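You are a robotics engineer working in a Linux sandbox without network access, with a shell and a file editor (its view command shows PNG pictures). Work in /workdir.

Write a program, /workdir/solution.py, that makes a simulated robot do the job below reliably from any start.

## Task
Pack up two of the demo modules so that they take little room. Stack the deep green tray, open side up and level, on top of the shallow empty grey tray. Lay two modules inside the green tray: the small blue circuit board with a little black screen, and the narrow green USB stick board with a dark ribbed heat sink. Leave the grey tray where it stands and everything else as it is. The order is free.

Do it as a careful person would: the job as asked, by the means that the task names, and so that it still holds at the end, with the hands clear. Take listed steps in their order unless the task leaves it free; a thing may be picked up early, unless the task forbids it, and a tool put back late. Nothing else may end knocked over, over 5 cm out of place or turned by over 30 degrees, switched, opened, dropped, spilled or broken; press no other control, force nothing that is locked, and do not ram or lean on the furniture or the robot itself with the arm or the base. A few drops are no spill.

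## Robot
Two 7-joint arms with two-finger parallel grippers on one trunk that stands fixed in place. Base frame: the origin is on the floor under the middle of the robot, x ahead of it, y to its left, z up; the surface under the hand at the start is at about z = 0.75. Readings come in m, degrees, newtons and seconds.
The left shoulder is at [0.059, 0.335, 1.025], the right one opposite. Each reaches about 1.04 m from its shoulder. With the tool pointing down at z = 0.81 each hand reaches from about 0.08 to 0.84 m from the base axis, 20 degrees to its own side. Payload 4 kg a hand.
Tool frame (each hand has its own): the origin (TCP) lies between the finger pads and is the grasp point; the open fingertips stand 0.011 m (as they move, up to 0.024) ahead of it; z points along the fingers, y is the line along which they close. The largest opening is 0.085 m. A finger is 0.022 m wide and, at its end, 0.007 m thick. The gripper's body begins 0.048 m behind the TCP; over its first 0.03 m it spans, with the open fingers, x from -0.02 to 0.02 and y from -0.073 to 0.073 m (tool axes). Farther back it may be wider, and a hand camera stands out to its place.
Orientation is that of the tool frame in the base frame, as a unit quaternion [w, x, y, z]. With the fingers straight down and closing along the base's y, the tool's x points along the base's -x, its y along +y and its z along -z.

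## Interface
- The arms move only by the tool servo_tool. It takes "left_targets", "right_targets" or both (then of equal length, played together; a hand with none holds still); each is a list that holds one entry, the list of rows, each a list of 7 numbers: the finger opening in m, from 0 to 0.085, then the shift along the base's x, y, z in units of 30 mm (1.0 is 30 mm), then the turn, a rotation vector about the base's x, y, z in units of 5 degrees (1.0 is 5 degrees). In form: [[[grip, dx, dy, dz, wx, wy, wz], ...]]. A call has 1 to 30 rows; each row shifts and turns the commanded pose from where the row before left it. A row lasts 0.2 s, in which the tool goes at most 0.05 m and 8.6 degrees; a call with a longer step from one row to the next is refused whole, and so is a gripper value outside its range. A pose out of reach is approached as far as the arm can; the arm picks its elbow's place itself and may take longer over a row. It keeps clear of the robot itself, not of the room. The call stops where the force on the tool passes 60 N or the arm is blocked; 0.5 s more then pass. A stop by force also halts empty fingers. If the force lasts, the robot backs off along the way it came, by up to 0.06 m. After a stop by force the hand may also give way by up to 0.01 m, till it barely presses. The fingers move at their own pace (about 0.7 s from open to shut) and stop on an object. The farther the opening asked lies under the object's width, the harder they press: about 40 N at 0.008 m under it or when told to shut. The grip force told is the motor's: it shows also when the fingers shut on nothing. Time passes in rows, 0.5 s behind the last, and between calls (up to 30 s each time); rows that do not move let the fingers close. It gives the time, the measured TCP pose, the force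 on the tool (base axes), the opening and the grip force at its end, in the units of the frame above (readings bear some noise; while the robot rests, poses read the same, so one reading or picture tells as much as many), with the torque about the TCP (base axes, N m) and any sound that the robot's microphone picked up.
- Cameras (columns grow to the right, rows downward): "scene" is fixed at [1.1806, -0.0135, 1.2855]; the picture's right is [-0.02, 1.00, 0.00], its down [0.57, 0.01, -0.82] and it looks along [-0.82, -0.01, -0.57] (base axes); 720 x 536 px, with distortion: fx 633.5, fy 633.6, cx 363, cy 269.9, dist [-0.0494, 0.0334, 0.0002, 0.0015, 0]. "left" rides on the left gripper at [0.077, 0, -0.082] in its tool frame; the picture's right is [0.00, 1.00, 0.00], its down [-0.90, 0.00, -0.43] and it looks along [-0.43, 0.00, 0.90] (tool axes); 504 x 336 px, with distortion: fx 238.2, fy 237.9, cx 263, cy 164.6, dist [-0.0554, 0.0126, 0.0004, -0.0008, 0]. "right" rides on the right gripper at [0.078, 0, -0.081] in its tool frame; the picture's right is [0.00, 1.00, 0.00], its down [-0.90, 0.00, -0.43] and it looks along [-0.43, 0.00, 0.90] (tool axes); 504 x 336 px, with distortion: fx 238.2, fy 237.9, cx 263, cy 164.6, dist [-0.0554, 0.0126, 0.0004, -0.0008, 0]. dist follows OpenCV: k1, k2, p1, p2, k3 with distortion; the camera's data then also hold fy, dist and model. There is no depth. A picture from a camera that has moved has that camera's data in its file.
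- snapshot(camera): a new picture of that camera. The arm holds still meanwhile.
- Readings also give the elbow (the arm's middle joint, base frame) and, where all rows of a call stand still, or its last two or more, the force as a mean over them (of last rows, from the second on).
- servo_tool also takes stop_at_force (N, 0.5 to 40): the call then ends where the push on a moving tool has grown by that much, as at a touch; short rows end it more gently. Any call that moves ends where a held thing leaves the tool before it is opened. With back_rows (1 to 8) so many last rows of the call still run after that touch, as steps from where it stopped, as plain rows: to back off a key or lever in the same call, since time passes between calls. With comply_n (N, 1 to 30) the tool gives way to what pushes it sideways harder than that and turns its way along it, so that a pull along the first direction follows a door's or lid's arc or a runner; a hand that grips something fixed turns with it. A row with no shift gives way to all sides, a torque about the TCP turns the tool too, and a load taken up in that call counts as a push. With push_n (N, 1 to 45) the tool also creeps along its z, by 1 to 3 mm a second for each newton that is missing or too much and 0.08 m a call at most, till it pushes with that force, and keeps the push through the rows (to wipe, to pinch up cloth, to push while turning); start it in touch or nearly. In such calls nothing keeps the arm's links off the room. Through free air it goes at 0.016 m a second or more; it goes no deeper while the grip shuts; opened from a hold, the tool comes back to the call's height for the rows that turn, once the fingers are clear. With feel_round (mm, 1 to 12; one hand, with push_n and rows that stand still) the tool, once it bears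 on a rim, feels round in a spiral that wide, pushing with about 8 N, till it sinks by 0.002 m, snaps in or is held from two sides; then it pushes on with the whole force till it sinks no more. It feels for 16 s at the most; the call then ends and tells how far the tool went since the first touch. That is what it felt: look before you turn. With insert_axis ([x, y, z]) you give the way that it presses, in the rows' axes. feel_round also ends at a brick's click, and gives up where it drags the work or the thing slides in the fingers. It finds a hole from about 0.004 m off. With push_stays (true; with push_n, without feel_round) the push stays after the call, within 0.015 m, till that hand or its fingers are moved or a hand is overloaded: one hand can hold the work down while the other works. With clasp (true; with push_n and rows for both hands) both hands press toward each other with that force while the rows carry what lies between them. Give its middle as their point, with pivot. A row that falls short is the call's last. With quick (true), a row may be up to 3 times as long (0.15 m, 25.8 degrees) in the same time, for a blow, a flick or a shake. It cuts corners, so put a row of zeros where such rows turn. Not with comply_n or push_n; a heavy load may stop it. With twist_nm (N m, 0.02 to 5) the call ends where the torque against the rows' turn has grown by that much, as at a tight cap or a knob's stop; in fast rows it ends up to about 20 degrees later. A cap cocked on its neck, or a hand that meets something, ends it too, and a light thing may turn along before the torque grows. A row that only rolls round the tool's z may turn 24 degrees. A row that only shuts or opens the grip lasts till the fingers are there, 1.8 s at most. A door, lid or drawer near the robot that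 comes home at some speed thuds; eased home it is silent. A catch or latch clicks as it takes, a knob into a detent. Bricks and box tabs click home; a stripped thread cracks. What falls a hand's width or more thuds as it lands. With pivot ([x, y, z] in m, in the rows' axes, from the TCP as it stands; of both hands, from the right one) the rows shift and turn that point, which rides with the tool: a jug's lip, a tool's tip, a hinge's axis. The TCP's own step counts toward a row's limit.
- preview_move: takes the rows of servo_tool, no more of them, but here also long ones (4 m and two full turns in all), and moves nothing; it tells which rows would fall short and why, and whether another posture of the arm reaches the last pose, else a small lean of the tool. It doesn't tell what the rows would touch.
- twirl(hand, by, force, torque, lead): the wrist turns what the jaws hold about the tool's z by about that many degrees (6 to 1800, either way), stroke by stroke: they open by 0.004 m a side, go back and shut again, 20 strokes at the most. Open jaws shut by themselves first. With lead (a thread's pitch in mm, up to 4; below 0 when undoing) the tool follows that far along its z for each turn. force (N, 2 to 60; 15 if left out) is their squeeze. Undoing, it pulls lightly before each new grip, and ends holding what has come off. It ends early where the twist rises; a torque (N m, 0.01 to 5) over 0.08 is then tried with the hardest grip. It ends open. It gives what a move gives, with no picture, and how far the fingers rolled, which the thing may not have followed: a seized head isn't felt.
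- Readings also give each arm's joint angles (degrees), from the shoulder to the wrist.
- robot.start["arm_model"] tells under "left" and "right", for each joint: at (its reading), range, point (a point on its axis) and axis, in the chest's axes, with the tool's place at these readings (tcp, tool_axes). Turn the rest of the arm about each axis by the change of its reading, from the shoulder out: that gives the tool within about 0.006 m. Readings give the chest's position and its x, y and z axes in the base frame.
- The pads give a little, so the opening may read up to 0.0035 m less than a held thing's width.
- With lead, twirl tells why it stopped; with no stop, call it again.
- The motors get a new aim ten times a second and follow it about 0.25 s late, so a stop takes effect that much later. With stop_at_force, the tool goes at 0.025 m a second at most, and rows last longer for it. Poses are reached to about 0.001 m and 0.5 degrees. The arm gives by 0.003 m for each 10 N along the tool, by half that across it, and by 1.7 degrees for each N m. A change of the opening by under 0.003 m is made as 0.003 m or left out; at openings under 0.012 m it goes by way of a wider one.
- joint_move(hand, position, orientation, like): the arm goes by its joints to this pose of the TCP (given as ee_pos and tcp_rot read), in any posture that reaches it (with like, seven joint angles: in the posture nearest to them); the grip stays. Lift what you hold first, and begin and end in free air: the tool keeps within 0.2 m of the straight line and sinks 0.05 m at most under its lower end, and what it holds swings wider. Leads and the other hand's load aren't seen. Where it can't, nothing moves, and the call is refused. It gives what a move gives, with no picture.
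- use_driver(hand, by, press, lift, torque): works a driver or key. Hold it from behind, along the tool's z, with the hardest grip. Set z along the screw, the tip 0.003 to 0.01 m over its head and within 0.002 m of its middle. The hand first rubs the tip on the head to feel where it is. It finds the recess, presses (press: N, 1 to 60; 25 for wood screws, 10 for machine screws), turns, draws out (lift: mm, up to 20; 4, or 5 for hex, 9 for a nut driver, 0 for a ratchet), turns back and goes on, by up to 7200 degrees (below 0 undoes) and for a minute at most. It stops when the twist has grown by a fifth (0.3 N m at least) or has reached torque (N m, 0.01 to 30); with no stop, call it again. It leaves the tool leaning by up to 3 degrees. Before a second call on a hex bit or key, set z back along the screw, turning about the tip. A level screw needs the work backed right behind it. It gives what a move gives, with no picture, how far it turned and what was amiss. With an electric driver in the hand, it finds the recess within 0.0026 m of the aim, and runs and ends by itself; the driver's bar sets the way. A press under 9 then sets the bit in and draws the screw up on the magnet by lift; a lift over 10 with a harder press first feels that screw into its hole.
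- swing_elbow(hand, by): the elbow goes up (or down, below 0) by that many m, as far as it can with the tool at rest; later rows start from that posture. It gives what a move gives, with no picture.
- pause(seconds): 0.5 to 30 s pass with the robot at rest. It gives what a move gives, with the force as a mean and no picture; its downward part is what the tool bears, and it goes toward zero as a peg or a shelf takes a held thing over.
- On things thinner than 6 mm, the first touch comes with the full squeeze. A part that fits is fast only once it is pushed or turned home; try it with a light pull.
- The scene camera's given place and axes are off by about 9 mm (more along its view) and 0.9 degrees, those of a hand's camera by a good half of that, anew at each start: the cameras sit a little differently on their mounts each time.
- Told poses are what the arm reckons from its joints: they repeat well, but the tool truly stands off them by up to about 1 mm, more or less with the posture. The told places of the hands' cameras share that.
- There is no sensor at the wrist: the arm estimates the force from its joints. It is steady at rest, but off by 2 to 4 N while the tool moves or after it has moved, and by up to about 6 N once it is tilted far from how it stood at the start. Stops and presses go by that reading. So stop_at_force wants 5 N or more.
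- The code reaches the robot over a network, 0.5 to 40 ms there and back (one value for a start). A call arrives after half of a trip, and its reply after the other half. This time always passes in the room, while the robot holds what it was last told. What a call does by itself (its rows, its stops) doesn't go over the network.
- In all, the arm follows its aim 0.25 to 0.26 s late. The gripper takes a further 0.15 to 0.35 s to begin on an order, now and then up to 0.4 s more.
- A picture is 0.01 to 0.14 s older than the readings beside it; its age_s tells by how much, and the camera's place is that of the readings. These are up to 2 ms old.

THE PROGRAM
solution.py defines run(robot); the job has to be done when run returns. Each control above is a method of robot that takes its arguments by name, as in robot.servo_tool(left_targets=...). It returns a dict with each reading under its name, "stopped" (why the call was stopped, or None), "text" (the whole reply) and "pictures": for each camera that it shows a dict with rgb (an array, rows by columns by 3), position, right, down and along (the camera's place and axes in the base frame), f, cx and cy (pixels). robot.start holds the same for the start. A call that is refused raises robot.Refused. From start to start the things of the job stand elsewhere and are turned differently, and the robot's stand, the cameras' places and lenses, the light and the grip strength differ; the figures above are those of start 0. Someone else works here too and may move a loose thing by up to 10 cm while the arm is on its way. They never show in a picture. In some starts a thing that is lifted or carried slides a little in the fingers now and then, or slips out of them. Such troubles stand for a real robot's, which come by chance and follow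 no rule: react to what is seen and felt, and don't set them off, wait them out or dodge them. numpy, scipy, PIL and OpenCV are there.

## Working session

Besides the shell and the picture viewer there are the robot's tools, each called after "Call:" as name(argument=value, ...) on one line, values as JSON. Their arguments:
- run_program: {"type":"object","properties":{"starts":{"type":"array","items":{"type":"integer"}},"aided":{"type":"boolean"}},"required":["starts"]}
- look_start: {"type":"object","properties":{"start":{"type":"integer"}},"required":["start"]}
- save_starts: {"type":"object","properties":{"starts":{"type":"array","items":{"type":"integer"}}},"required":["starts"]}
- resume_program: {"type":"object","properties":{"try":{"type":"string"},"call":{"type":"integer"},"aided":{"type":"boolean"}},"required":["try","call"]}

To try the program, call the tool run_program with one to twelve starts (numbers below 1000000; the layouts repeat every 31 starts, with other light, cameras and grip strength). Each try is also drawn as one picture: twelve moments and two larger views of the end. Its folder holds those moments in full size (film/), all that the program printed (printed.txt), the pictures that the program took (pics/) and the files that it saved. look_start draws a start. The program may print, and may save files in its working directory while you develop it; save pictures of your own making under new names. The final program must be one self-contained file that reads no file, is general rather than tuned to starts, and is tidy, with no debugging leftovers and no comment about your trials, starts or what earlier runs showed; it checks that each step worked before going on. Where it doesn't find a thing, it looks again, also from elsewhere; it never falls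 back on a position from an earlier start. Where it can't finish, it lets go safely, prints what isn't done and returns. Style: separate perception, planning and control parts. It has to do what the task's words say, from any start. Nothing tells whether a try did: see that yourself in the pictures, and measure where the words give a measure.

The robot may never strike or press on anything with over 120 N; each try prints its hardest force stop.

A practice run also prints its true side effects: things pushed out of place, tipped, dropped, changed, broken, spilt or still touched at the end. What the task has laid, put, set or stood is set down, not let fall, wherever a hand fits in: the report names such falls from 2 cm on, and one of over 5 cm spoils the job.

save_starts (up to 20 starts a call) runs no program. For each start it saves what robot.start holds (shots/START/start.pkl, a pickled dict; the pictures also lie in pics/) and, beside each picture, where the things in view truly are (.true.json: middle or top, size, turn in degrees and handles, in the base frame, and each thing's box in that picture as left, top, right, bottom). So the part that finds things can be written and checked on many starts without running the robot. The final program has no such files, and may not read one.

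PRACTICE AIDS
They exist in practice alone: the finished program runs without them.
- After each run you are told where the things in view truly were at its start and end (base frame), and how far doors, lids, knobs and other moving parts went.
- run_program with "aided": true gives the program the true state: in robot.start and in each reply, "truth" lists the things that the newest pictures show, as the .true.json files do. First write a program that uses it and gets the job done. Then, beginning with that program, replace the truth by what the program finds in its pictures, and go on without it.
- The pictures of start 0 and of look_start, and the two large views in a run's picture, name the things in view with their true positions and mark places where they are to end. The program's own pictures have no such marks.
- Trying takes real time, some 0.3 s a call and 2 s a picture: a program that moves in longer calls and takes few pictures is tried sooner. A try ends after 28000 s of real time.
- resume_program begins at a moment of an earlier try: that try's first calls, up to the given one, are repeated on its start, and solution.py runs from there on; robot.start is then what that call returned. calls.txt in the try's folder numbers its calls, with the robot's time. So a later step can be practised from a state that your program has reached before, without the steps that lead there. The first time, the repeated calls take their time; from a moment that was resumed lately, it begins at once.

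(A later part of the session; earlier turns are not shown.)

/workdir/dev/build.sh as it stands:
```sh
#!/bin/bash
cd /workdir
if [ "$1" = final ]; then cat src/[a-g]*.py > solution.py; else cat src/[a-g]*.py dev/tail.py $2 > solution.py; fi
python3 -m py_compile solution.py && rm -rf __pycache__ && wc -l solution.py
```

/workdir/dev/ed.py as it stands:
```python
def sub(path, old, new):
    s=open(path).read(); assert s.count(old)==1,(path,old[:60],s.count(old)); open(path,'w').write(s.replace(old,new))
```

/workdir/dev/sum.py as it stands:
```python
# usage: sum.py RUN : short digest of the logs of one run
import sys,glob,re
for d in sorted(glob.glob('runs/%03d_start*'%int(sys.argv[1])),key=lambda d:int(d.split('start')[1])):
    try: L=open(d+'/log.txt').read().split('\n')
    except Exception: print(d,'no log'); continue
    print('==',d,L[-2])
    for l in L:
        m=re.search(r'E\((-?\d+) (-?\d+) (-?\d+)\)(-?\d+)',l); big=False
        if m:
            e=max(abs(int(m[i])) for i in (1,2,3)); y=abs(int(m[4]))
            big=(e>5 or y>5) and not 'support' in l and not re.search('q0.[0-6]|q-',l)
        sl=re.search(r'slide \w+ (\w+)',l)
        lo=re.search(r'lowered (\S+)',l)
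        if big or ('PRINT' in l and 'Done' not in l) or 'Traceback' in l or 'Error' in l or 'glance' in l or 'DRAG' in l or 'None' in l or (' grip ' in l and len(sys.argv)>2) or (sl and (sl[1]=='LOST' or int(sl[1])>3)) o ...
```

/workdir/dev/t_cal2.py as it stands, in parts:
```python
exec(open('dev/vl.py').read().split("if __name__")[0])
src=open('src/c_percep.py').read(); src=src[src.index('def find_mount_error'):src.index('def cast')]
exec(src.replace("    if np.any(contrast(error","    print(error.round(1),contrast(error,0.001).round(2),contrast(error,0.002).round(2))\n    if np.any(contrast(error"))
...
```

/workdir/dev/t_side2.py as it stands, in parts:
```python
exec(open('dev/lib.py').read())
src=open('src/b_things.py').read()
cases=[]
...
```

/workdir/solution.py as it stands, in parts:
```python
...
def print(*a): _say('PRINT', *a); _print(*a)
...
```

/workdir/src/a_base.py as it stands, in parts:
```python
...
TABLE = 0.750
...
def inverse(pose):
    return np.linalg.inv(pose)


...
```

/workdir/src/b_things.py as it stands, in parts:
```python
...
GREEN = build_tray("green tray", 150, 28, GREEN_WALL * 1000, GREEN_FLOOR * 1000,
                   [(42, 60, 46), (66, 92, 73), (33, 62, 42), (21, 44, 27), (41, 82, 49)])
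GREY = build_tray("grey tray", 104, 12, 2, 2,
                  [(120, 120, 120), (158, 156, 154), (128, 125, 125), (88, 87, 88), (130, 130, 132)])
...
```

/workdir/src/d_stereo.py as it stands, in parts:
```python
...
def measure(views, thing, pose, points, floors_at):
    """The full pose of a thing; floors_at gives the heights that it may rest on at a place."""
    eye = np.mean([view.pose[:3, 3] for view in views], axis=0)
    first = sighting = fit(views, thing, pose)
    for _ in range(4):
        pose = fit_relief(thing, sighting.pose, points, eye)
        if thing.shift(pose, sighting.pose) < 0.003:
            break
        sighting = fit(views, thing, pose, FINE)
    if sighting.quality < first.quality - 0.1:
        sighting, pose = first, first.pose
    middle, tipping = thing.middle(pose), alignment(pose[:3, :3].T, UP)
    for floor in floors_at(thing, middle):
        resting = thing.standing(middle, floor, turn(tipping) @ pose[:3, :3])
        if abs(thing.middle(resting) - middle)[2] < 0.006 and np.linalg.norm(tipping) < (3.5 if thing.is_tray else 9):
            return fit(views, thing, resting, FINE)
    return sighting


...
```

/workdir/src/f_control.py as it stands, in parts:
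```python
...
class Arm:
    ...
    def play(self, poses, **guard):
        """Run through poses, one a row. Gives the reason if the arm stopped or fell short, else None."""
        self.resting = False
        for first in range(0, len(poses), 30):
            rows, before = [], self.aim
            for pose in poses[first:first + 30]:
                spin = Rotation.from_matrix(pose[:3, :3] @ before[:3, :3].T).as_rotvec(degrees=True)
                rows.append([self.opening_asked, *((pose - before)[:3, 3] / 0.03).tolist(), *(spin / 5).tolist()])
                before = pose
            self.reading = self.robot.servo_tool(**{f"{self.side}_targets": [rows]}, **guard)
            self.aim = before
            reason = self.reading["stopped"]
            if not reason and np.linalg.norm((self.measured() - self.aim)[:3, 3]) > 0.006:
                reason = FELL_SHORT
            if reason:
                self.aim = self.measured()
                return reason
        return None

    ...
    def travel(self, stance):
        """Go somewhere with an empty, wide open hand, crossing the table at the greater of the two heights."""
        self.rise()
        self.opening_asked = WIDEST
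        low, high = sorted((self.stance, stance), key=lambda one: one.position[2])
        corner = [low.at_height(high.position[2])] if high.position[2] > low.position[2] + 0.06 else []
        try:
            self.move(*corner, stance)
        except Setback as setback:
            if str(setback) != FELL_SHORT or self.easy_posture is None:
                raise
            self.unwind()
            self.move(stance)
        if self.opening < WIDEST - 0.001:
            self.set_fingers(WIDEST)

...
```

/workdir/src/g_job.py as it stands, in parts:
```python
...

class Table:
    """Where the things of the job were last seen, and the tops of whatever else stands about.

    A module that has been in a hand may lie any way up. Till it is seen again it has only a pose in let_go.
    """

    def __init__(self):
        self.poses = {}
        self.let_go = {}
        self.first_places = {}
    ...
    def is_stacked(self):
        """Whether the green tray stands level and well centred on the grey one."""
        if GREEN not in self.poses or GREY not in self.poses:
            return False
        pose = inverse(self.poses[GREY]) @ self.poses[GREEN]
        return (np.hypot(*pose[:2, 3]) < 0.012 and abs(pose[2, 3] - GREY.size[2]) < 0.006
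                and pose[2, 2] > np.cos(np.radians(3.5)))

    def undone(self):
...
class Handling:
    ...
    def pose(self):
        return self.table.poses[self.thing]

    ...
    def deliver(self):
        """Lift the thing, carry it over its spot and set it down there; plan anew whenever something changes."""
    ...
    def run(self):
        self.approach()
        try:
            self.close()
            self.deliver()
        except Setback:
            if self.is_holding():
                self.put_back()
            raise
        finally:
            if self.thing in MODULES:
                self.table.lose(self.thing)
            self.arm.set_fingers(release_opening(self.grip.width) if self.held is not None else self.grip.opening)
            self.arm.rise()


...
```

```bash
cd /workdir; python3 dev/sum.py 24 | cut -c1-140 | head -70
```

```text
== runs/024_start4 438 532.9 END pics 179
 53  66.2 PRINT Setback: STAGED drop of board.
 65  73.6    measure 6 board q0.78 s0.93 (679 47 776) y4 l28 E(-3 -3 4)-179 T29
 65  73.6    measure 6 board q0.77 s0.93 (679 47 776) y4 l27 E(-3 -3 4)-179 T29
 65  73.6    measure 6 board q0.77 s0.94 (679 48 776) y5 l28 E(-3 -2 4)-178 T29
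 67  92.6    measure 1 board q0.94 s0.97 (683 49 758) y-177 l0 E(1 -1 -14)-0 T29
 98 121.1 PRINT Setback: STAGED drop of board.
112 136.1    measure 1 board q0.93 s0.97 (682 58 758) y-174 l0 E(2 -1 -14)-1 T29
143 164.0 PRINT Setback: the blue board slipped out of the fingers.
157 180.8    measure 1 board q0.81 s0.97 (623 56 760) y-173 l0 E(-5 -2 -13)2 T25
167 187.5  grip None [13s]
167 187.5  DRAG left (627 56 806) h345 t0 -> (606 35 806) h345 t0 
172 208.7   lowered 14.5 F[0.2, 2.6, -0.2] 
173 210.8    reply FELL left (-2 -1 -11) 8 [22.0, 56.6, -14.2, 63.5, 13.3, 61.5, -21.4] 
188 228.0    measure 1 board q0.85 s0.97 (623 48 760) y-173 l0 E(-5 -1 -13)2 T25
198 235.0  grip left (641 49 802) h5 t10 w30 o48 sq2 gap1 [15s]
273 328.2 PRINT Setback: STAGED drop of stick.
287 341.4    measure 1 stick q0.93 s0.84 (626 82 758) y127 l0 E(-4 2 -27)-4 T87
297 348.0  grip left (642 65 806) h310 t0 w28 o46 sq4 gap9 [113s]
338 427.2  calibrate 2 False (0 0 0) 
340 429.0  calibrate 3 False (0 0 0) 
383 470.9 PRINT Setback: STAGED drop of green.
385 473.8    measure 1 green q0.95 s0.71 (694 -245 764) y50 l0 E(-2 1 -12)-0 T0
== runs/024_start9 512 742.2 END pics 209
 51  68.7 PRINT Setback: STAGED drop of board.
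 63  75.8    measure 6 board q0.82 s0.95 (799 26 758) y-92 l180 E(-1 0 -2)178 T176
 63  75.8    measure 6 board q0.82 s0.95 (799 26 758) y-92 l180 E(-1 0 -2)178 T176
 75  95.2    measure 6 board q0.83 s0.98 (800 26 758) y-90 l180 E(0 0 -2)180 T176
 75  95.2    measure 6 board q0.83 s0.98 (800 26 758) y-90 l180 E(0 0 -2)180 T176
 75  95.2    measure 6 board q0.83 s0.98 (800 26 758) y-90 l180 E(0 0 -2)180 T176
 81 126.9    fit confirm board q0.87 s0.97 d2 (800 25 758) y-90 l180 E(-0 -1 -2)-180 T176
 83 128.3    fit confirm board q0.83 s0.97 d1 (800 25 758) y-90 l180 E(0 -1 -2)180 T176
 86 131.2    fit confirm board q0.80 s0.97 d1 (800 25 758) y-89 l180 E(0 -1 -2)-179 T176
 91 135.1    slide board 0 (803 26 796) y-79 l180 E(1 1 -3)-178 T177
 93 137.0    slide board 0 (770 7 795) y-78 l180 E(1 0 -3)-178 T177
 99 143.7 PRINT Setback: STAGED drop of board.
111 151.5    measure 6 board q0.80 s0.84 (729 -21 766) y-91 l90 E(1 -1 0)180 T97
111 151.5    measure 6 board q0.80 s0.84 (729 -21 766) y-91 l90 E(1 -1 0)180 T97
123 170.7  grip right (728 -24 783) h89 t15 w20 o31 sq4 gap8 [12s]
137 204.7 PRINT Setback: the fingers didn't close well on the blue board.
149 212.9    measure 6 board q0.75 s0.85 (728 -20 766) y-91 l90 E(0 0 0)-180 T97
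161 230.1  grip right (726 -13 781) h75 t10 w22 o47 sq14 gap8 [16s]
169 263.6 PRINT Setback: the blue board is not where it was.
194 292.6  grip left (726 -22 782) h270 t25 w22 o40 sq7 gap8 [15s]
208 337.3 PRINT Setback: the fingers didn't close well on the blue board.
220 345.6    measure 6 board q0.80 s0.84 (728 -21 766) y-91 l90 E(1 -1 0)180 T97
232 366.2  grip right (729 -27 785) h89 t30 w16 o27 sq0 gap8 [11s]
246 397.4    slide board 0 (730 -13 803) y90 l90 E(4 6 0)1 T90
250 401.2    slide board 0 (686 -38 804) y60 l90 E(6 5 -0)1 T90
267 416.3    measure 6 board q0.71 s0.84 (682 -44 766) y-121 l90 E(1 -0 0)-180 T97
267 416.3    measure 6 board q0.71 s0.84 (682 -44 766) y-121 l90 E(1 -0 0)-180 T97
279 438.5    measure 6 board q0.72 s0.84 (682 -44 766) y-121 l90 E(1 -0 0)-180 T97
279 438.5    measure 6 board q0.71 s0.84 (682 -44 766) y-121 l90 E(1 -0 0)-180 T97
279 438.5  grip left (680 -43 777) h330 t5 w66 o85 sq0 gap7 [41s]
353 550.8 PRINT Setback: STAGED drop of stick.
367 564.1    measure 1 stick q0.96 s0.84 (686 38 760) y76 l0 E(-2 1 -20)3 T121
377 570.5  grip right (679 7 786) h73 t30 w26 o37 sq1 gap7 [26s]
441 670.3  route 11 level 44 to (675 -383 793) h7 t0 
465 693.8 PRINT Setback: STAGED drop of green.
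467 696.1    measure 1 green q0.87 s0.67 (679 -403 764) y15 l0 E(-1 0 -11)0 T8
== runs/024_start12 342 461.9 END pics 138
 51  63.1 PRINT Setback: STAGED drop of board.
 63  70.3    measure 6 board q0.85 s0.94 (736 192 758) y3 l180 E(0 -1 -3)179 T177
 63  70.3    measure 6 board q0.85 s0.94 (736 192 758) y3 l180 E(0 -1 -3)179 T177
 75  94.3  grip left (736 197 777) h-86 t50 w66 o85 sq0 gap20 [17s]
 94 137.1 PRINT Setback: STAGED drop of board.
191 245.7 PRINT Setback: STAGED drop of stick.
203 254.3    measure 6 stick q0.92 s0.60 (652 108 778) y-26 l91 E(1 -0 -2)-101 T113
205 280.2    measure 1 stick q0.90 s0.54 (651 107 778) y-27 l91 E(-0 -1 -2)-102 T113
215 286.5    measure 6 stick q0.93 s0.59 (651 108 779) y-27 l95 E(0 -0 -1)-102 T113
```

```bash
cd /workdir; cp -r src src_v3; cat > /tmp/e.py <<'E'
exec(open('dev/ed.py').read())
sub('src/f_control.py','''            self.reading = self.robot.servo_tool(**{f"{self.side}_targets": [rows]}, **guard)
''','''            try:
                self.reading = self.robot.servo_tool(**{f"{self.side}_targets": [rows]}, **guard)
            except self.robot.Refused as refusal:
                return str(refusal)
''')
sub('src/g_job.py','''class Table:
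''','''TROUBLES = (Setback, ValueError, cv2.error)  # the last two come from pictures that can't be evaluated


class Table:
''')
sub('src/g_job.py','''            self.deliver()
        except Setback:
''','''            self.deliver()
        except TROUBLES:
''')
sub('src/g_job.py','''            except Setback as setback:
                print(f"Setback: {setback}.")
''','''            except TROUBLES as setback:
                print(f"Setback: {setback}.")
''')
for f in ('b_things','c_percep'):
    s=open(f'src/{f}.py').read(); open(f'src/{f}.py','w').write('\n\n'+s.lstrip('\n'))
for f in ('d_stereo','e_plan','f_control','g_job'):
    s=open(f'src/{f}.py').read(); open(f'src/{f}.py','w').write('\n\n'+s.lstrip('\n'))
E
python3 /tmp/e.py; dev/build.sh final; python3 -m pyflakes solution.py; python3 -m pycodestyle --max-line-length=120 solution.py | head; awk 'length>120' solution.py | wc -l
python3 - <<'E'
import ast,re,collections
s=open('/workdir/solution.py').read(); t=ast.parse(s)
names=[n.name for n in ast.walk(t) if isinstance(n,(ast.FunctionDef,ast.ClassDef))]
for n in t.body:
    if isinstance(n,ast.Assign):
        names+=[x.id for tg in n.targets for x in ast.walk(tg) if isinstance(x,ast.Name)]
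    if isinstance(n,(ast.Import,ast.ImportFrom)): names+=[a.asname or a.name for a in n.names]
print([n for n in names if len(re.findall(r'\b'+n+r'\b',s))<2], [k for k,v in collections.Counter(names).items() if v>1])
print(re.findall(r'\n{4,}',s), [l for l in s.split('\n') if l!=l.rstrip()])
E
```

```text
1715 solution.py
0
[] ['fit', 'run', '__init__', 'at_height', 'misfit', 'calibrate', 'pose', 'rest']
[] []
python3.13: No module named pyflakes
python3.13: No module named pycodestyle
```

Call:
run_program(starts=[100,101,102,103,104,105,106,107,108,109])

```text
start 100: the program ran to its end; ended at 217 s after 176 calls; force stops 0; side effects: none; picture: runs/025_start100/film.png
truly, at the start (base frame, m): green dice tray middle [0.603, 0.024, 0.764], turned 97.0 degrees; grey plate tray middle [0.637, -0.145, 0.756], turned 155.0 degrees; blue signer board middle [0.779, 0.117, 0.759], turned 177.0 degrees; green dice tray top [0.603, 0.024, 0.752], turned -173.0 degrees; green stick miner middle [0.619, 0.208, 0.758], turned 0.0 degrees; touchscreen wallet side button middle [0.781, -0.107, 0.757], slid to -0.0 (shut 0.0, open 0.0); round power plug middle [0.809, -0.235, 0.755], turned 90.0 degrees; black touchscreen wallet middle [0.816, -0.137, 0.756], turned -169.0 degrees; orange opening pick middle [0.827, -0.104, 0.751], turned 176.0 degrees; laminated guide board middle [0.807, 0.33, 0.752], turned 180.0 degrees; clear usb dongle middle [0.858, -0.077, 0.755], turned 68.0 degrees; white charging plug middle [0.811, -0.435, 0.754], turned 90.0 degrees; grey signer memory card middle [0.807, 0.115, 0.755], turned 87.0 degrees
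truly, at the end (base frame, m): green dice tray middle [0.637, -0.147, 0.776], turned 65.0 degrees; blue signer board middle [0.644, -0.18, 0.772], turned 154.0 degrees; green dice tray top [0.637, -0.147, 0.764], turned 155.0 degrees; green stick miner middle [0.627, -0.117, 0.772], turned 65.0 degrees; signer select button middle [0.623, -0.17, 0.782], slid to -0.0 (shut 0.0, open 0.0); spray bottle middle [0.51, -0.775, 0.885], turned -90.0 degrees; signer c key middle [0.668, -0.184, 0.78], slid to -0.0 (shut 0.0, open 0.0)
truly, parts that move: touchscreen wallet side button slides from 0 (shut) to 0 (open) mm: -0 at the start, -0 to -0 on the way, -0 at the end; centre punch tip slides from 0 (shut) to 12 (open) mm: -0 at the start, -0 to -0 on the way, -0 at the end; cased miner fan turns from 0 (shut) to 360 (open) degrees: 0 at the start, 0 to 0 on the way, 0 at the end; signer select button slides from 0 (shut) to 0 (open) mm: -0 at the start, -0 to -0 on the way, -0 at the end; cased miner reset button slides from 0 (shut) to 1 (open) mm: -0 at the start, -0 to -0 on the way, -0 at the end; cased miner page button slides from 0 (shut) to 1 (open) mm: -0 at the start, -0 to -0 on the way, -0 at the end; signer b key slides from 0 (shut) to 0 (open) mm: -0 at the start, -0 to -0 on the way, -0 at the end; signer c key slides from 0 (shut) to 0 (open) mm: -0 at the start, -0 to -0 on the way, -0 at the end
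Done: both modules lie in the green tray, which stands on the grey tray.

start 101: the program ran to its end; ended at 274 s after 225 calls; force stops 0; side effects: none; picture: runs/025_start101/film.png
truly, at the start (base frame, m): green dice tray middle [0.557, 0.036, 0.764], turned 4.0 degrees; grey plate tray middle [0.553, -0.264, 0.756], turned 6.0 degrees; blue signer board middle [0.855, 0.216, 0.759], turned -108.0 degrees; green dice tray top [0.557, 0.036, 0.752], turned 94.0 degrees; green stick miner middle [0.669, 0.258, 0.758], turned 0.0 degrees; round power plug middle [0.859, -0.185, 0.755], turned 90.0 degrees
truly, at the end (base frame, m): green dice tray middle [0.557, -0.265, 0.776], turned 6.0 degrees; grey plate tray middle [0.553, -0.264, 0.756], turned 6.0 degrees; blue signer board middle [0.582, -0.261, 0.772], turned -85.0 degrees; green dice tray top [0.557, -0.265, 0.764], turned 96.0 degrees; green stick miner middle [0.531, -0.257, 0.772], turned 5.0 degrees; spray bottle middle [0.56, -0.725, 0.885], turned -90.0 degrees
truly, parts that move: cased miner fan turns from 0 (shut) to 360 (open) degrees: 0 at the start, 0 to 0 on the way, 0 at the end; signer select button slides from 0 (shut) to 0 (open) mm: -0 at the start, -0 to -0 on the way, -0 at the end; touchscreen wallet side button slides from 0 (shut) to 0 (open) mm: -0 at the start, -0 to -0 on the way, -0 at the end; cased miner reset button slides from 0 (shut) to 1 (open) mm: -0 at the start, -0 to -0 on the way, -0 at the end; signer c key slides from 0 (shut) to 0 (open) mm: -0 at the start, -0 to -0 on the way, -0 at the end; signer b key slides from 0 (shut) to 0 (open) mm: -0 at the start, -0 to -0 on the way, -0 at the end; signer a key slides from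 0 (shut) to 0 (open) mm: -0 at the start, -0 to -0 on the way, -0 at the end
Setback: the USB stick board slipped out of the fingers.
Done: both modules lie in the green tray, which stands on the grey tray.

start 102: the program ran to its end; ended at 413 s after 375 calls; force stops 0; side effects: none; picture: runs/025_start102/film.png
truly, at the start (base frame, m): green dice tray middle [0.689, -0.037, 0.764], turned -30.0 degrees; grey plate tray middle [0.687, -0.46, 0.756], turned 9.0 degrees; blue signer board middle [0.895, 0.012, 0.759], turned -151.0 degrees; green dice tray top [0.689, -0.037, 0.752], turned 60.0 degrees; green stick miner middle [0.719, 0.158, 0.758], turned 0.0 degrees; round power plug middle [0.909, -0.285, 0.755], turned 90.0 degrees
truly, at the end (base frame, m): green dice tray middle [0.686, -0.459, 0.776], turned -81.0 degrees; blue signer board middle [0.705, -0.474, 0.772], turned -171.0 degrees; green dice tray top [0.686, -0.459, 0.764], turned 9.0 degrees; green stick miner middle [0.667, -0.438, 0.772], turned -81.0 degrees; spray bottle trigger middle [0.61, -0.788, 0.975], turned to -0.0 degrees (shut 0.0, open 20.0)
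truly, parts that move: spray bottle trigger turns from 0 (shut) to 20 (open) degrees: -0 at the start, -0 to -0 on the way, -0 at the end; wallet down key slides from 0 (shut) to 1 (open) mm: -0 at the start, -0 to -0 on the way, -0 at the end; cased miner fan turns from 0 (shut) to 360 (open) degrees: 0 at the start, 0 to 0 on the way, 0 at the end; wallet on key slides from 0 (shut) to 1 (open) mm: -0 at the start, -0 to -0 on the way, -0 at the end; wallet ok key slides from 0 (shut) to 1 (open) mm: -0 at the start, -0 to -0 on the way, -0 at the end; touchscreen wallet side button slides from 0 (shut) to 0 (open) mm: -0 at the start, -0 to -0 on the way, -0 at the end; wallet f key slides from 0 (shut) to 1 (open) mm: -0 at the start, -0 to -0 on the way, -0 at the end; signer select button slides from 0 (shut) to 0 (open) mm: -0 at the start, -0 to -0 on the way, -0 at the end
Not done: the green tray is not on the grey tray.

start 103: the program ran to its end; ended at 311 s after 234 calls; force stops 0; side effects: none; picture: runs/025_start103/film.png
truly, at the start (base frame, m): green dice tray middle [0.587, -0.093, 0.764], turned 3.0 degrees; grey plate tray middle [0.498, -0.352, 0.756], turned 163.0 degrees; blue signer board middle [0.815, 0.172, 0.759], turned -155.0 degrees; green dice tray top [0.587, -0.093, 0.752], turned 93.0 degrees; green stick miner middle [0.619, 0.208, 0.758], turned 0.0 degrees; round power plug middle [0.809, -0.235, 0.755], turned 90.0 degrees; black touchscreen wallet middle [0.816, -0.137, 0.756], turned -169.0 degrees; laminated guide board middle [0.807, 0.33, 0.752], turned 180.0 degrees; grey signer memory card middle [0.841, 0.184, 0.755], turned 115.0 degrees; orange opening pick middle [0.827, -0.104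, 0.751], turned 176.0 degrees
truly, at the end (base frame, m): green dice tray middle [0.498, -0.353, 0.776], turned -16.0 degrees; grey plate tray middle [0.498, -0.352, 0.756], turned 163.0 degrees; blue signer board middle [0.524, -0.331, 0.772], turned 164.0 degrees; green dice tray top [0.498, -0.353, 0.764], turned 74.0 degrees; green stick miner middle [0.502, -0.38, 0.772], turned 74.0 degrees; signer select button middle [0.502, -0.325, 0.782], slid to -0.0 (shut 0.0, open 0.0); signer c key middle [0.548, -0.332, 0.78], slid to -0.0 (shut 0.0, open 0.0); grey signer memory card middle [0.552, -0.339, 0.768], turned 74.0 degrees; spray bottle trigger middle [0.51, -0.738, 0.975], turned to -0.0 degrees (shut 0.0, open 20.0); spray bottle middle [0.51, -0.775, 0.885], turned -90.0 degrees
truly, parts that move: spray bottle trigger turns from 0 (shut) to 20 (open) degrees: -0 at the start, -0 to -0 on the way, -0 at the end; wallet on key slides from 0 (shut) to 1 (open) mm: -0 at the start, -0 to -0 on the way, -0 at the end; wallet ok key slides from 0 (shut) to 1 (open) mm: -0 at the start, -0 to -0 on the way, -0 at the end; wallet down key slides from 0 (shut) to 1 (open) mm: -0 at the start, -0 to -0 on the way, -0 at the end; touchscreen wallet side button slides from 0 (shut) to 0 (open) mm: -0 at the start, -0 to -0 on the way, -0 at the end; centre punch tip slides from 0 (shut) to 12 (open) mm: -0 at the start, -0 to -0 on the way, -0 at the end; cased miner fan turns from 0 (shut) to 360 (open) degrees: 0 at the start, 0 to 0 on the way, 0 at the end; signer select button slides from 0 (shut) to 0 (open) mm: -0 at the start, -0 to -0 on the way, -0 at the end
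Setback: the USB stick board slipped out of the fingers.
Done: both modules lie in the green tray, which stands on the grey tray.

start 104: the program ran to its end; ended at 207 s after 176 calls; force stops 0; side effects: none; picture: runs/025_start104/film.png
truly, at the start (base frame, m): green dice tray middle [0.643, 0.049, 0.764], turned -110.0 degrees; grey plate tray middle [0.581, -0.248, 0.756], turned 151.0 degrees; blue signer board middle [0.824, 0.22, 0.759], turned -105.0 degrees; green dice tray top [0.643, 0.049, 0.752], turned -20.0 degrees; green stick miner middle [0.669, 0.258, 0.758], turned 0.0 degrees; grey signer memory card middle [0.831, 0.247, 0.755], turned 165.0 degrees; laminated guide board middle [0.857, 0.38, 0.752], turned 180.0 degrees
truly, at the end (base frame, m): green dice tray middle [0.582, -0.248, 0.776], turned -120.0 degrees; grey plate tray middle [0.581, -0.248, 0.756], turned 151.0 degrees; blue signer board middle [0.603, -0.262, 0.772], turned -120.0 degrees; green dice tray top [0.582, -0.248, 0.764], turned -30.0 degrees; green stick miner middle [0.565, -0.225, 0.772], turned -30.0 degrees; spray bottle middle [0.56, -0.725, 0.885], turned -90.0 degrees
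truly, parts that move: cased miner fan turns from 0 (shut) to 360 (open) degrees: 0 at the start, 0 to 0 on the way, 0 at the end; signer select button slides from 0 (shut) to 0 (open) mm: -0 at the start, -0 to -0 on the way, -0 at the end; touchscreen wallet side button slides from 0 (shut) to 0 (open) mm: -0 at the start, -0 to -0 on the way, -0 at the end; signer b key slides from 0 (shut) to 0 (open) mm: -0 at the start, -0 to -0 on the way, -0 at the end; signer c key slides from 0 (shut) to 0 (open) mm: -0 at the start, -0 to -0 on the way, -0 at the end; signer a key slides from 0 (shut) to 0 (open) mm: -0 at the start, -0 to -0 on the way, -0 at the end
Done: both modules lie in the green tray, which stands on the grey tray.

start 105: the program ran to its end; ended at 227 s after 178 calls; force stops 0; side effects: none; picture: runs/025_start105/film.png
truly, at the start (base frame, m): green dice tray middle [0.655, 0.082, 0.764], turned -11.0 degrees; grey plate tray middle [0.552, -0.087, 0.756], turned 10.0 degrees; blue signer board middle [0.805, 0.232, 0.759], turned 159.0 degrees; green dice tray top [0.655, 0.082, 0.752], turned 79.0 degrees; green stick miner middle [0.619, 0.258, 0.758], turned 0.0 degrees; touchscreen wallet side button middle [0.781, -0.057, 0.757], slid to -0.0 (shut 0.0, open 0.0); laminated guide board middle [0.807, 0.38, 0.752], turned 180.0 degrees; black touchscreen wallet middle [0.816, -0.087, 0.756], turned -169.0 degrees; round power plug middle [0.809, -0.185, 0.755], turned 90.0 degrees; grey signer memory card middle [0.832, 0.222, 0.755], turned 69.0 degrees; orange opening pick middle [0.827, -0.054, 0.751], turned 176.0 degrees; clear usb dongle middle [0.858, -0.027, 0.755], turned 68.0 degrees; handwritten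 note card middle [0.895, -0.079, 0.751], turned -176.0 degrees; oblong blank backup plate middle [0.883, 0.002, 0.753], turned 143.0 degrees; steel punching block middle [0.83, 0.57, 0.761], turned 180.0 degrees; grey node computer middle [0.937, 0.392, 0.772], turned 178.0 degrees
truly, at the end (base frame, m): green dice tray middle [0.552, -0.086, 0.776], turned 12.0 degrees; blue signer board middle [0.566, -0.058, 0.772], turned -168.0 degrees; green dice tray top [0.552, -0.086, 0.764], turned 102.0 degrees; green stick miner middle [0.545, -0.116, 0.772], turned 101.0 degrees; spray bottle middle [0.51, -0.725, 0.885], turned -90.0 degrees
truly, parts that move: touchscreen wallet side button slides from 0 (shut) to 0 (open) mm: -0 at the start, -0 to -0 on the way, -0 at the end; centre punch tip slides from 0 (shut) to 12 (open) mm: -0 at the start, -0 to -0 on the way, -0 at the end; cased miner fan turns from 0 (shut) to 360 (open) degrees: 0 at the start, 0 to 0 on the way, 0 at the end; signer select button slides from 0 (shut) to 0 (open) mm: -0 at the start, -0 to -0 on the way, -0 at the end; wallet on key slides from 0 (shut) to 1 (open) mm: -0 at the start, -0 to -0 on the way, -0 at the end; signer b key slides from 0 (shut) to 0 (open) mm: -0 at the start, -0 to -0 on the way, -0 at the end; signer a key slides from 0 (shut) to 0 (open) mm: -0 at the start, -0 to -0 on the way, -0 at the end; signer c key slides from 0 (shut) to 0 (open) mm: -0 at the start, -0 to -0 on the way, -0 at the end
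Done: both modules lie in the green tray, which stands on the grey tray.

start 106: the program ran to its end; ended at 229 s after 183 calls; force stops 0; side effects: none; picture: runs/025_start106/film.png
truly, at the start (base frame, m): green dice tray middle [0.689, -0.015, 0.764], turned 50.0 degrees; grey plate tray middle [0.726, -0.267, 0.756], turned -87.0 degrees; blue signer board middle [0.866, 0.129, 0.759], turned 74.0 degrees; green dice tray top [0.689, -0.015, 0.752], turned 140.0 degrees; green stick miner middle [0.669, 0.158, 0.758], turned 0.0 degrees; laminated guide board middle [0.857, 0.28, 0.752], turned 180.0 degrees
truly, at the end (base frame, m): green dice tray middle [0.729, -0.268, 0.776], turned 4.0 degrees; blue signer board middle [0.728, -0.244, 0.772], turned 3.0 degrees; green dice tray top [0.729, -0.268, 0.764], turned 94.0 degrees; green stick miner middle [0.713, -0.299, 0.772], turned -86.0 degrees
truly, parts that move: cased miner fan turns from 0 (shut) to 360 (open) degrees: 0 at the start, 0 to 0 on the way, 0 at the end; wallet on key slides from 0 (shut) to 1 (open) mm: -0 at the start, -0 to -0 on the way, -0 at the end; touchscreen wallet side button slides from 0 (shut) to 0 (open) mm: -0 at the start, -0 to -0 on the way, -0 at the end; wallet ok key slides from 0 (shut) to 1 (open) mm: -0 at the start, -0 to -0 on the way, -0 at the end; centre punch tip slides from 0 (shut) to 12 (open) mm: -0 at the start, -0 to -0 on the way, -0 at the end; signer select button slides from 0 (shut) to 0 (open) mm: -0 at the start, -0 to -0 on the way, -0 at the end; cased miner reset button slides from 0 (shut) to 1 (open) mm: -0 at the start, -0 to -0 on the way, -0 at the end; cased miner page button slides from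 0 (shut) to 1 (open) mm: -0 at the start, -0 to -0 on the way, -0 at the end
Done: both modules lie in the green tray, which stands on the grey tray.

start 107: the program ran to its end; ended at 224 s after 175 calls; force stops 0; side effects: none; picture: runs/025_start107/film.png
truly, at the start (base frame, m): green dice tray middle [0.621, -0.078, 0.764], turned -19.0 degrees; grey plate tray middle [0.655, -0.326, 0.756], turned 62.0 degrees; blue signer board middle [0.825, -0.069, 0.759], turned 80.0 degrees; green dice tray top [0.621, -0.078, 0.752], turned 71.0 degrees; green stick miner middle [0.669, 0.158, 0.758], turned 0.0 degrees; round power plug middle [0.86, -0.285, 0.755], turned 90.0 degrees; black touchscreen wallet middle [0.866, -0.187, 0.756], turned -169.0 degrees
truly, at the end (base frame, m): green dice tray middle [0.657, -0.324, 0.776], turned -27.0 degrees; grey plate tray middle [0.655, -0.326, 0.756], turned 62.0 degrees; blue signer board middle [0.689, -0.319, 0.772], turned 61.0 degrees; green dice tray top [0.657, -0.324, 0.764], turned 63.0 degrees; green stick miner middle [0.629, -0.319, 0.772], turned -28.0 degrees; grey signer memory card middle [0.675, -0.344, 0.768], turned -29.0 degrees; spray bottle trigger middle [0.56, -0.788, 0.975], turned to -0.0 degrees (shut 0.0, open 20.0)
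truly, parts that move: spray bottle trigger turns from 0 (shut) to 20 (open) degrees: -0 at the start, -0 to -0 on the way, -0 at the end; wallet down key slides from 0 (shut) to 1 (open) mm: -0 at the start, -0 to -0 on the way, -0 at the end; cased miner fan turns from 0 (shut) to 360 (open) degrees: 0 at the start, 0 to 0 on the way, 0 at the end; touchscreen wallet side button slides from 0 (shut) to 0 (open) mm: -0 at the start, -0 to -0 on the way, -0 at the end; wallet on key slides from 0 (shut) to 1 (open) mm: -0 at the start, -0 to -0 on the way, -0 at the end; wallet ok key slides from 0 (shut) to 1 (open) mm: -0 at the start, -0 to -0 on the way, -0 at the end; wallet f key slides from 0 (shut) to 1 (open) mm: -0 at the start, -0 to -0 on the way, -0 at the end; signer select button slides from 0 (shut) to 0 (open) mm: -0 at the start, -0 to -0 on the way, -0 at the end
Done: both modules lie in the green tray, which stands on the grey tray.

start 108: the program ran to its end; ended at 226 s after 185 calls; force stops 0; side effects: none; picture: runs/025_start108/film.png
truly, at the start (base frame, m): green dice tray middle [0.506, -0.044, 0.764], turned 6.0 degrees; grey plate tray middle [0.564, -0.336, 0.756], turned 110.0 degrees; blue signer board middle [0.814, 0.018, 0.759], turned -86.0 degrees; green dice tray top [0.506, -0.044, 0.752], turned 96.0 degrees; green stick miner middle [0.619, 0.158, 0.758], turned 0.0 degrees; laminated guide board middle [0.807, 0.28, 0.752], turned 180.0 degrees; grey signer memory card middle [0.812, 0.046, 0.755], turned -176.0 degrees; round power plug middle [0.81, -0.285, 0.755], turned 90.0 degrees; black touchscreen wallet middle [0.816, -0.187, 0.756], turned -169.0 degrees; orange opening pick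 middle [0.827, -0.154, 0.751], turned 176.0 degrees
truly, at the end (base frame, m): green dice tray middle [0.563, -0.333, 0.776], turned -71.0 degrees; grey plate tray middle [0.564, -0.336, 0.756], turned 110.0 degrees; blue signer board middle [0.589, -0.339, 0.772], turned -163.0 degrees; green dice tray top [0.563, -0.333, 0.764], turned 19.0 degrees; green stick miner middle [0.545, -0.311, 0.772], turned -71.0 degrees
truly, parts that move: wallet down key slides from 0 (shut) to 1 (open) mm: -0 at the start, -0 to -0 on the way, -0 at the end; wallet ok key slides from 0 (shut) to 1 (open) mm: -0 at the start, -0 to -0 on the way, -0 at the end; touchscreen wallet side button slides from 0 (shut) to 0 (open) mm: -0 at the start, -0 to -0 on the way, -0 at the end; cased miner fan turns from 0 (shut) to 360 (open) degrees: 0 at the start, 0 to 0 on the way, 0 at the end; wallet on key slides from 0 (shut) to 1 (open) mm: -0 at the start, -0 to -0 on the way, -0 at the end; wallet f key slides from 0 (shut) to 1 (open) mm: -0 at the start, -0 to -0 on the way, -0 at the end; centre punch tip slides from 0 (shut) to 12 (open) mm: -0 at the start, -0 to -0 on the way, -0 at the end; signer b key slides from 0 (shut) to 0 (open) mm: -0 at the start, -0 to -0 on the way, -0 at the end
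Done: both modules lie in the green tray, which stands on the grey tray.

start 109: the program ran to its end; ended at 325 s after 271 calls; force stops 0; side effects: none; picture: runs/025_start109/film.png
truly, at the start (base frame, m): green dice tray middle [0.588, -0.058, 0.764], turned 120.0 degrees; grey plate tray middle [0.659, -0.309, 0.756], turned -108.0 degrees; blue signer board middle [0.924, 0.179, 0.759], turned -63.0 degrees; green dice tray top [0.588, -0.058, 0.752], turned -150.0 degrees; green stick miner middle [0.619, 0.158, 0.758], turned 0.0 degrees; black touchscreen wallet middle [0.816, -0.187, 0.756], turned -169.0 degrees; round power plug middle [0.81, -0.285, 0.755], turned 90.0 degrees; orange opening pick middle [0.827, -0.154, 0.751], turned 176.0 degrees; clear usb dongle middle [0.858, -0.127, 0.755], turned 69.0 degrees
truly, at the end (base frame, m): green dice tray middle [0.659, -0.308, 0.776], turned 162.0 degrees; grey plate tray middle [0.659, -0.309, 0.756], turned -108.0 degrees; blue signer board middle [0.649, -0.278, 0.772], turned -18.0 degrees; green dice tray top [0.659, -0.308, 0.764], turned -108.0 degrees; green stick miner middle [0.667, -0.336, 0.772], turned 72.0 degrees; grey signer memory card middle [0.622, -0.269, 0.768], turned -108.0 degrees
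truly, parts that move: wallet down key slides from 0 (shut) to 1 (open) mm: -0 at the start, -0 to -0 on the way, -0 at the end; cased miner fan turns from 0 (shut) to 360 (open) degrees: 0 at the start, 0 to 0 on the way, 0 at the end; wallet on key slides from 0 (shut) to 1 (open) mm: -0 at the start, -0 to -0 on the way, -0 at the end; wallet ok key slides from 0 (shut) to 1 (open) mm: -0 at the start, -0 to -0 on the way, -0 at the end; touchscreen wallet side button slides from 0 (shut) to 0 (open) mm: -0 at the start, -0 to -0 on the way, -0 at the end; centre punch tip slides from 0 (shut) to 12 (open) mm: -0 at the start, -0 to -0 on the way, -0 at the end; bare miner board fan turns from 0 (shut) to 360 (open) degrees: 0 at the start, 0 to 0 on the way, 0 at the end; signer select button slides from 0 (shut) to 0 (open) mm: -0 at the start, -0 to -0 on the way, -0 at the end
Setback: the blue board slipped out of the fingers.
Setback: the blue board slipped out of the fingers.
Done: both modules lie in the green tray, which stands on the grey tray.
```

View /workdir/runs/025_start102/film.png

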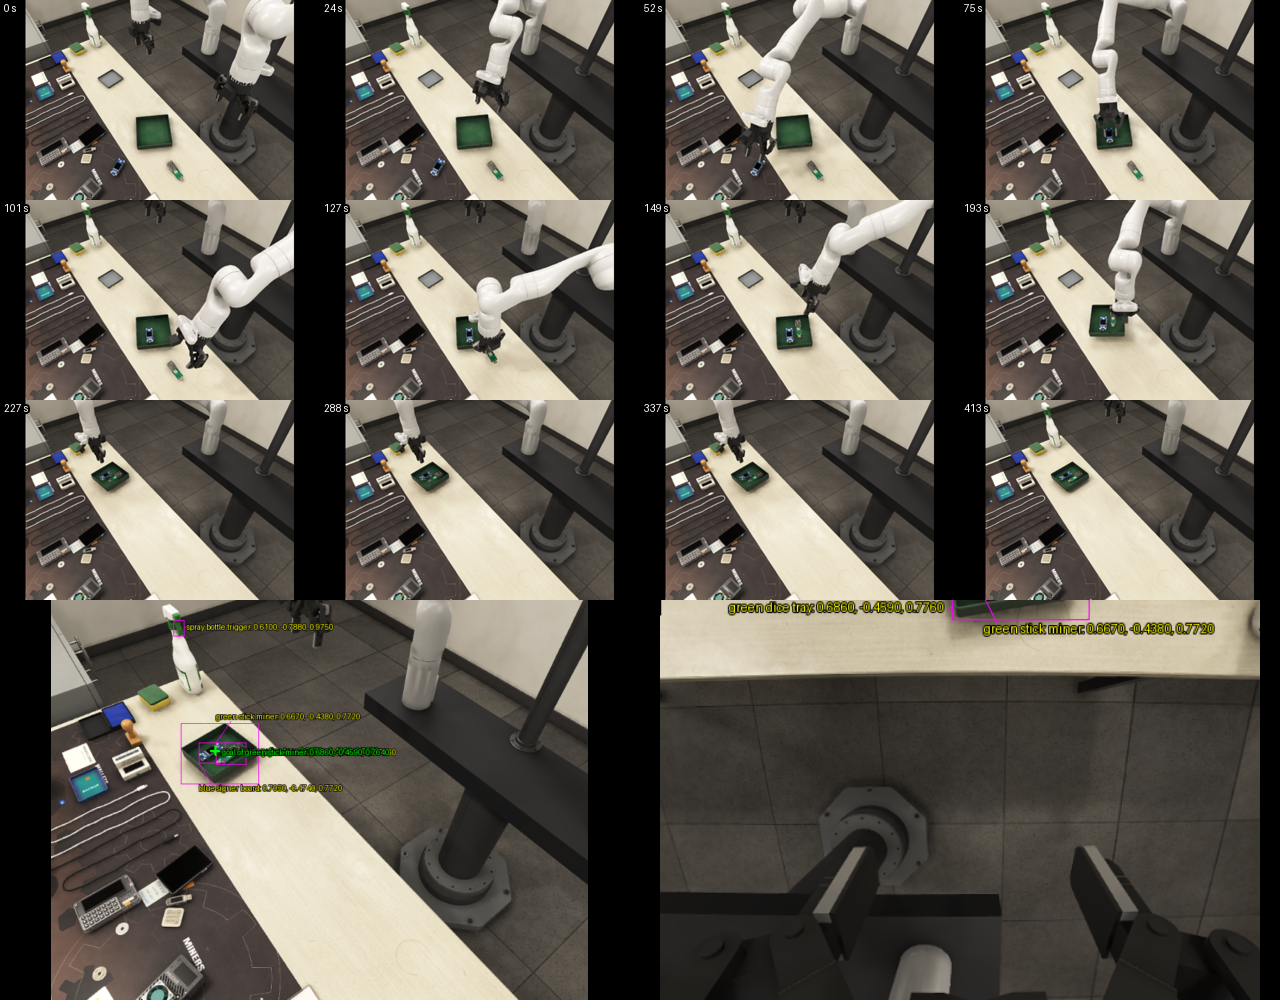

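```bash
cd /workdir; cp solution.py solution_run025.py; cat runs/025_start102/printed.txt; ls runs/025_start102/pics | wc -l; ls runs/025_start102/pics | tail -5
```

```text
Not done: the green tray is not on the grey tray.
304
408_right.png
410_right.json
410_right.png
412_right.json
412_right.png
```

```bash
cd /workdir; dev/build.sh dev
```

```text
1809 solution.py
```

Call:
run_program(starts=[102], aided=true)

```text
start 102: the program ran to its end; ended at 420 s after 375 calls; force stops 0; side effects: none; picture: runs/026_start102/film.png
truly, at the start (base frame, m): green dice tray middle [0.689, -0.037, 0.764], turned -30.0 degrees; grey plate tray middle [0.687, -0.46, 0.756], turned 9.0 degrees; blue signer board middle [0.895, 0.012, 0.759], turned -151.0 degrees; green dice tray top [0.689, -0.037, 0.752], turned 60.0 degrees; green stick miner middle [0.719, 0.158, 0.758], turned 0.0 degrees; round power plug middle [0.909, -0.285, 0.755], turned 90.0 degrees
truly, at the end (base frame, m): green dice tray middle [0.685, -0.459, 0.776], turned -81.0 degrees; grey plate tray middle [0.687, -0.46, 0.756], turned 9.0 degrees; blue signer board middle [0.705, -0.469, 0.772], turned -171.0 degrees; green dice tray top [0.685, -0.459, 0.764], turned 9.0 degrees; green stick miner middle [0.666, -0.436, 0.772], turned -80.0 degrees; spray bottle trigger middle [0.61, -0.788, 0.975], turned to -0.0 degrees (shut 0.0, open 20.0)
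truly, parts that move: spray bottle trigger turns from 0 (shut) to 20 (open) degrees: -0 at the start, -0 to -0 on the way, -0 at the end; wallet down key slides from 0 (shut) to 1 (open) mm: -0 at the start, -0 to -0 on the way, -0 at the end; cased miner fan turns from 0 (shut) to 360 (open) degrees: 0 at the start, 0 to 0 on the way, 0 at the end; wallet on key slides from 0 (shut) to 1 (open) mm: -0 at the start, -0 to -0 on the way, -0 at the end; wallet ok key slides from 0 (shut) to 1 (open) mm: -0 at the start, -0 to -0 on the way, -0 at the end; touchscreen wallet side button slides from 0 (shut) to 0 (open) mm: -0 at the start, -0 to -0 on the way, -0 at the end; wallet f key slides from 0 (shut) to 1 (open) mm: -0 at the start, -0 to -0 on the way, -0 at the end; signer select button slides from 0 (shut) to 0 (open) mm: -0 at the start, -0 to -0 on the way, -0 at the end
Not done: the green tray is not on the grey tray.
```

```bash
cd /workdir; grep -n "" runs/026_start102/log.txt | sed -n '/TRANSFER green/,$p' | grep -v "slide\|support" | head -48 | cut -d: -f2- | cut -c1-130
```

```text
123 151.8 TRANSFER green
123 151.8  inspect grey (684 -437 756)
126 166.6    measure 1 grey q0.90 s1.00 (684 -458 756) y9 l0 E(-3 2 0)-0 T0
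136 173.4    measure 6 grey q0.87 s1.00 (685 -458 757) y9 l4 E(-2 2 1)-0 T0
136 173.4    measure 6 grey q0.87 s1.00 (685 -458 757) y9 l4 E(-2 2 1)-0 T0
136 173.4  grip right (626 -1 781) h60 t0 w3 o25 sq0 gap11 
139 184.7    fit confirm green q0.95 s0.69 d6 (684 -37 764) y60 l0 E(-5 0 0)-0 T0
141 186.0    fit confirm green q0.95 s0.57 d3 (686 -37 764) y59 l0 E(-3 -0 0)-1 T0
143 189.6   lowered 0.0 F[1.0, 0.4, 0.0] 
144 189.6    fit confirm green q0.95 s0.31 d2 (687 -38 764) y59 l0 E(-2 -1 0)-1 T0
146 191.8   fingers 0 -> 2.0 
147 191.8    fit close green q0.95 s0.32 d6 (683 -38 764) y58 l0 E(-3 -1 -0)-1 T0
147 191.8  route 9 level 36 to (672 -386 794) h9 t0 
166 212.2   lowered 0.0 F[1.5, -2.2, 2.3] 
169 215.2   fingers 22 -> 22.1 
170 216.7  inspect green (684 -459 777)
172 218.4    measure 1 green q0.96 s0.76 (683 -457 776) y9 l0 E(-2 2 0)-1 T0
182 224.2    measure 6 green q0.96 s0.77 (682 -457 776) y9 l0 E(-3 2 0)-1 T0
182 224.2    measure 6 board q0.95 s0.97 (703 -469 772) y-171 l0 E(-2 0 0)0 T0
182 224.2    measure 6 stick q0.96 s0.85 (665 -435 773) y9 l0 E(-1 1 1)-1 T90
182 224.2 TRANSFER green
182 224.2  grip right (694 -530 793) h9 t0 w3 o25 sq0 gap9 
185 231.7    fit confirm green q0.95 s0.68 d3 (683 -460 776) y9 l0 E(-2 -1 0)-1 T0
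187 232.9    fit confirm green q0.95 s0.61 d1 (684 -460 776) y9 l0 E(-1 -1 0)-1 T0
189 236.5   lowered 0.0 F[0.8, 0.3, 0.7] 
190 236.5    fit confirm green q0.95 s0.36 d1 (683 -459 776) y9 l0 E(-2 -0 0)-1 T0
192 238.7   fingers 0 -> 2.0 
193 238.7    fit close green q0.95 s0.37 d2 (684 -460 776) y9 l0 E(-2 0 0)-0 T0
193 238.7  route 2 level 36 to (693 -532 794) h9 t0 
198 244.1   lowered 0.0 F[-0.1, -0.7, 2.4] 
201 246.9   fingers 22 -> 22.1 
202 248.4  inspect green (684 -460 776)
204 249.9    measure 1 green q0.96 s0.76 (681 -458 776) y8 l0 E(-3 1 0)-1 T0
214 255.7    measure 6 green q0.96 s0.77 (681 -458 776) y8 l0 E(-3 1 0)-1 T0
214 255.7    measure 6 board q0.95 s0.97 (702 -469 772) y-171 l0 E(-2 1 0)-0 T0
214 255.7    measure 6 stick q0.96 s0.85 (664 -435 773) y9 l0 E(-1 1 1)-0 T90
214 255.7 TRANSFER green
214 255.7  grip right (692 -530 793) h8 t0 w3 o25 sq0 gap9 
217 263.6    fit confirm green q0.95 s0.68 d3 (682 -460 776) y8 l0 E(-2 -1 0)-1 T0
219 264.9    fit confirm green q0.95 s0.60 d1 (682 -460 776) y9 l0 E(-2 -1 0)-0 T0
221 268.5   lowered 0.0 F[1.5, -0.6, 0.8] 
222 268.5    fit confirm green q0.95 s0.36 d0 (682 -459 776) y9 l0 E(-2 -0 0)-0 T0
224 270.7   fingers 0 -> 2.0 
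225 270.7    fit close green q0.95 s0.37 d1 (682 -460 776) y8 l0 E(-2 0 0)-1 T0
225 270.7  route 2 level 36 to (694 -532 794) h9 t0 
230 276.1   lowered 0.0 F[0.1, -0.4, 3.0] 
233 278.9   fingers 22 -> 22.1 
234 280.4  inspect green (685 -460 776)
```

```bash
cd /workdir; cat > dev/t_lean.py <<'E'
# raw relief estimates for trays from logged survey views
import glob,re,collections
for th in ('grey','green'):
    c=collections.Counter(); ex=[]
    for f in sorted(glob.glob('runs/0[12]*_start*/log.txt')):
        for l in open(f):
            m=re.search(r'measure 6 %s q(\S+) s(\S+) \((-?\d+) (-?\d+) (\d+)\) y\S+ l(\d+) E\((-?\d+) (-?\d+) (-?\d+)\)\S+ T(\d+)'%th,l)
            if m and int(f[5:8])>=17:
                k=(int(m[5]),int(m[6]),int(m[9]),int(m[10])); c[k]+=1
    print(th,sorted(c.items(),key=lambda x:-x[1]))
E
python3 dev/t_lean.py; cat dev/lib.py | head -60
```

```text
grey [((756, 0, 0, 0), 50), ((757, 4, 1, 0), 2)]
green [((764, 0, 0, 0), 234), ((776, 0, 0, 0), 52), ((775, 7, 4, 6), 4), ((773, 6, 1, 5), 2), ((777, 7, 4, 7), 2), ((775, 7, 2, 7), 2), ((775, 5, 3, 5), 2), ((774, 7, 2, 5), 1), ((773, 7, 1, 6), 1), ((771, 6, -1, 5), 1), ((776, 10, 1, 9), 1), ((768, 13, -8, 0), 1), ((774, 6, 2, 6), 1), ((773, 8, -2, 8), 1)]
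exec(open('dev/pl.py').read())
SH={'board':BOARD,'stick':STICK,'green':GREEN,'grey':GREY}; HS={v:k for k,v in SH.items()}
REACHES=[Reach('left',np.array([0.059,0.335,1.025])),Reach('right',np.array([0.059,-0.335,1.025]))]
def runlog(run):
    a=str(run).split('_'); d=glob.glob('runs/%03d_start%s'%(int(a[0]),a[1] if len(a)>1 else '*'))[0]; return pickle.load(open(d+'/log.pkl','rb'))
def mkview(e):
    v=View.__new__(View); v.rgb=e['rgb'].astype(np.float32); v.open=e['open'].astype(np.float32)/255; v.pose=e['pose']; v.tool=e['tool']; v.lens=e['lens']; v.backdrop=np.zeros_like(v.open); return v
def surveys(L):
    V=L['views']; i=0
    while i+6<=len(V):
        g=V[i:i+6]
        if g[-1]['n']-g[0]['n']==10 and np.ptp([e['tool'][2,3] for e in g])<0.004 and len({e['side'] for e in g})==1 and g[0]['opening']>0.08 and np.linalg.norm(g[1]['tool'][:3,3]-g[0]['tool'][:3,3])<0.04: yield g; i+=6
        else: i+=1
def rep(th,p): return 'None' if p is None else '%s yaw%.0f pitch%.0f roll%.0f'%((th.middle(p)*1000).round().astype(int),bearing(p[:3,0]),np.degrees(np.arcsin(np.clip(p[2,0],-1,1))),np.degrees(np.arctan2(p[2,1],p[2,2])))
def truth_of(e,th): return next((t for t in e['truth'] or [] if NAMES.get(t['name']) is th and 'centre' in t),None)
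```

```bash
cd /workdir; cat > /tmp/e.py <<'E'
exec(open('dev/ed.py').read())
sub('src/d_stereo.py','''np.linalg.norm(tipping) < (3.5 if thing.is_tray else 9):''','''np.linalg.norm(tipping) < (3.5 if thing is GREEN else 9):''')
sub('src/g_job.py','''        pose = inverse(self.poses[GREY]) @ self.poses[GREEN]
        return (np.hypot(*pose[:2, 3]) < 0.012 and abs(pose[2, 3] - GREY.size[2]) < 0.006
                and pose[2, 2] > np.cos(np.radians(3.5)))
''','''        pose = self.poses[GREEN]
        return (np.linalg.norm((pose - self.poses[GREY])[:2, 3]) < 0.012
                and abs(pose[2, 3] - TABLE - GREY.size[2]) < 0.006 and pose[2, 2] > np.cos(np.radians(3.5)))
''')
E
python3 /tmp/e.py; awk 'length>120' src/*.py; dev/build.sh final
```

```text
1715 solution.py
```

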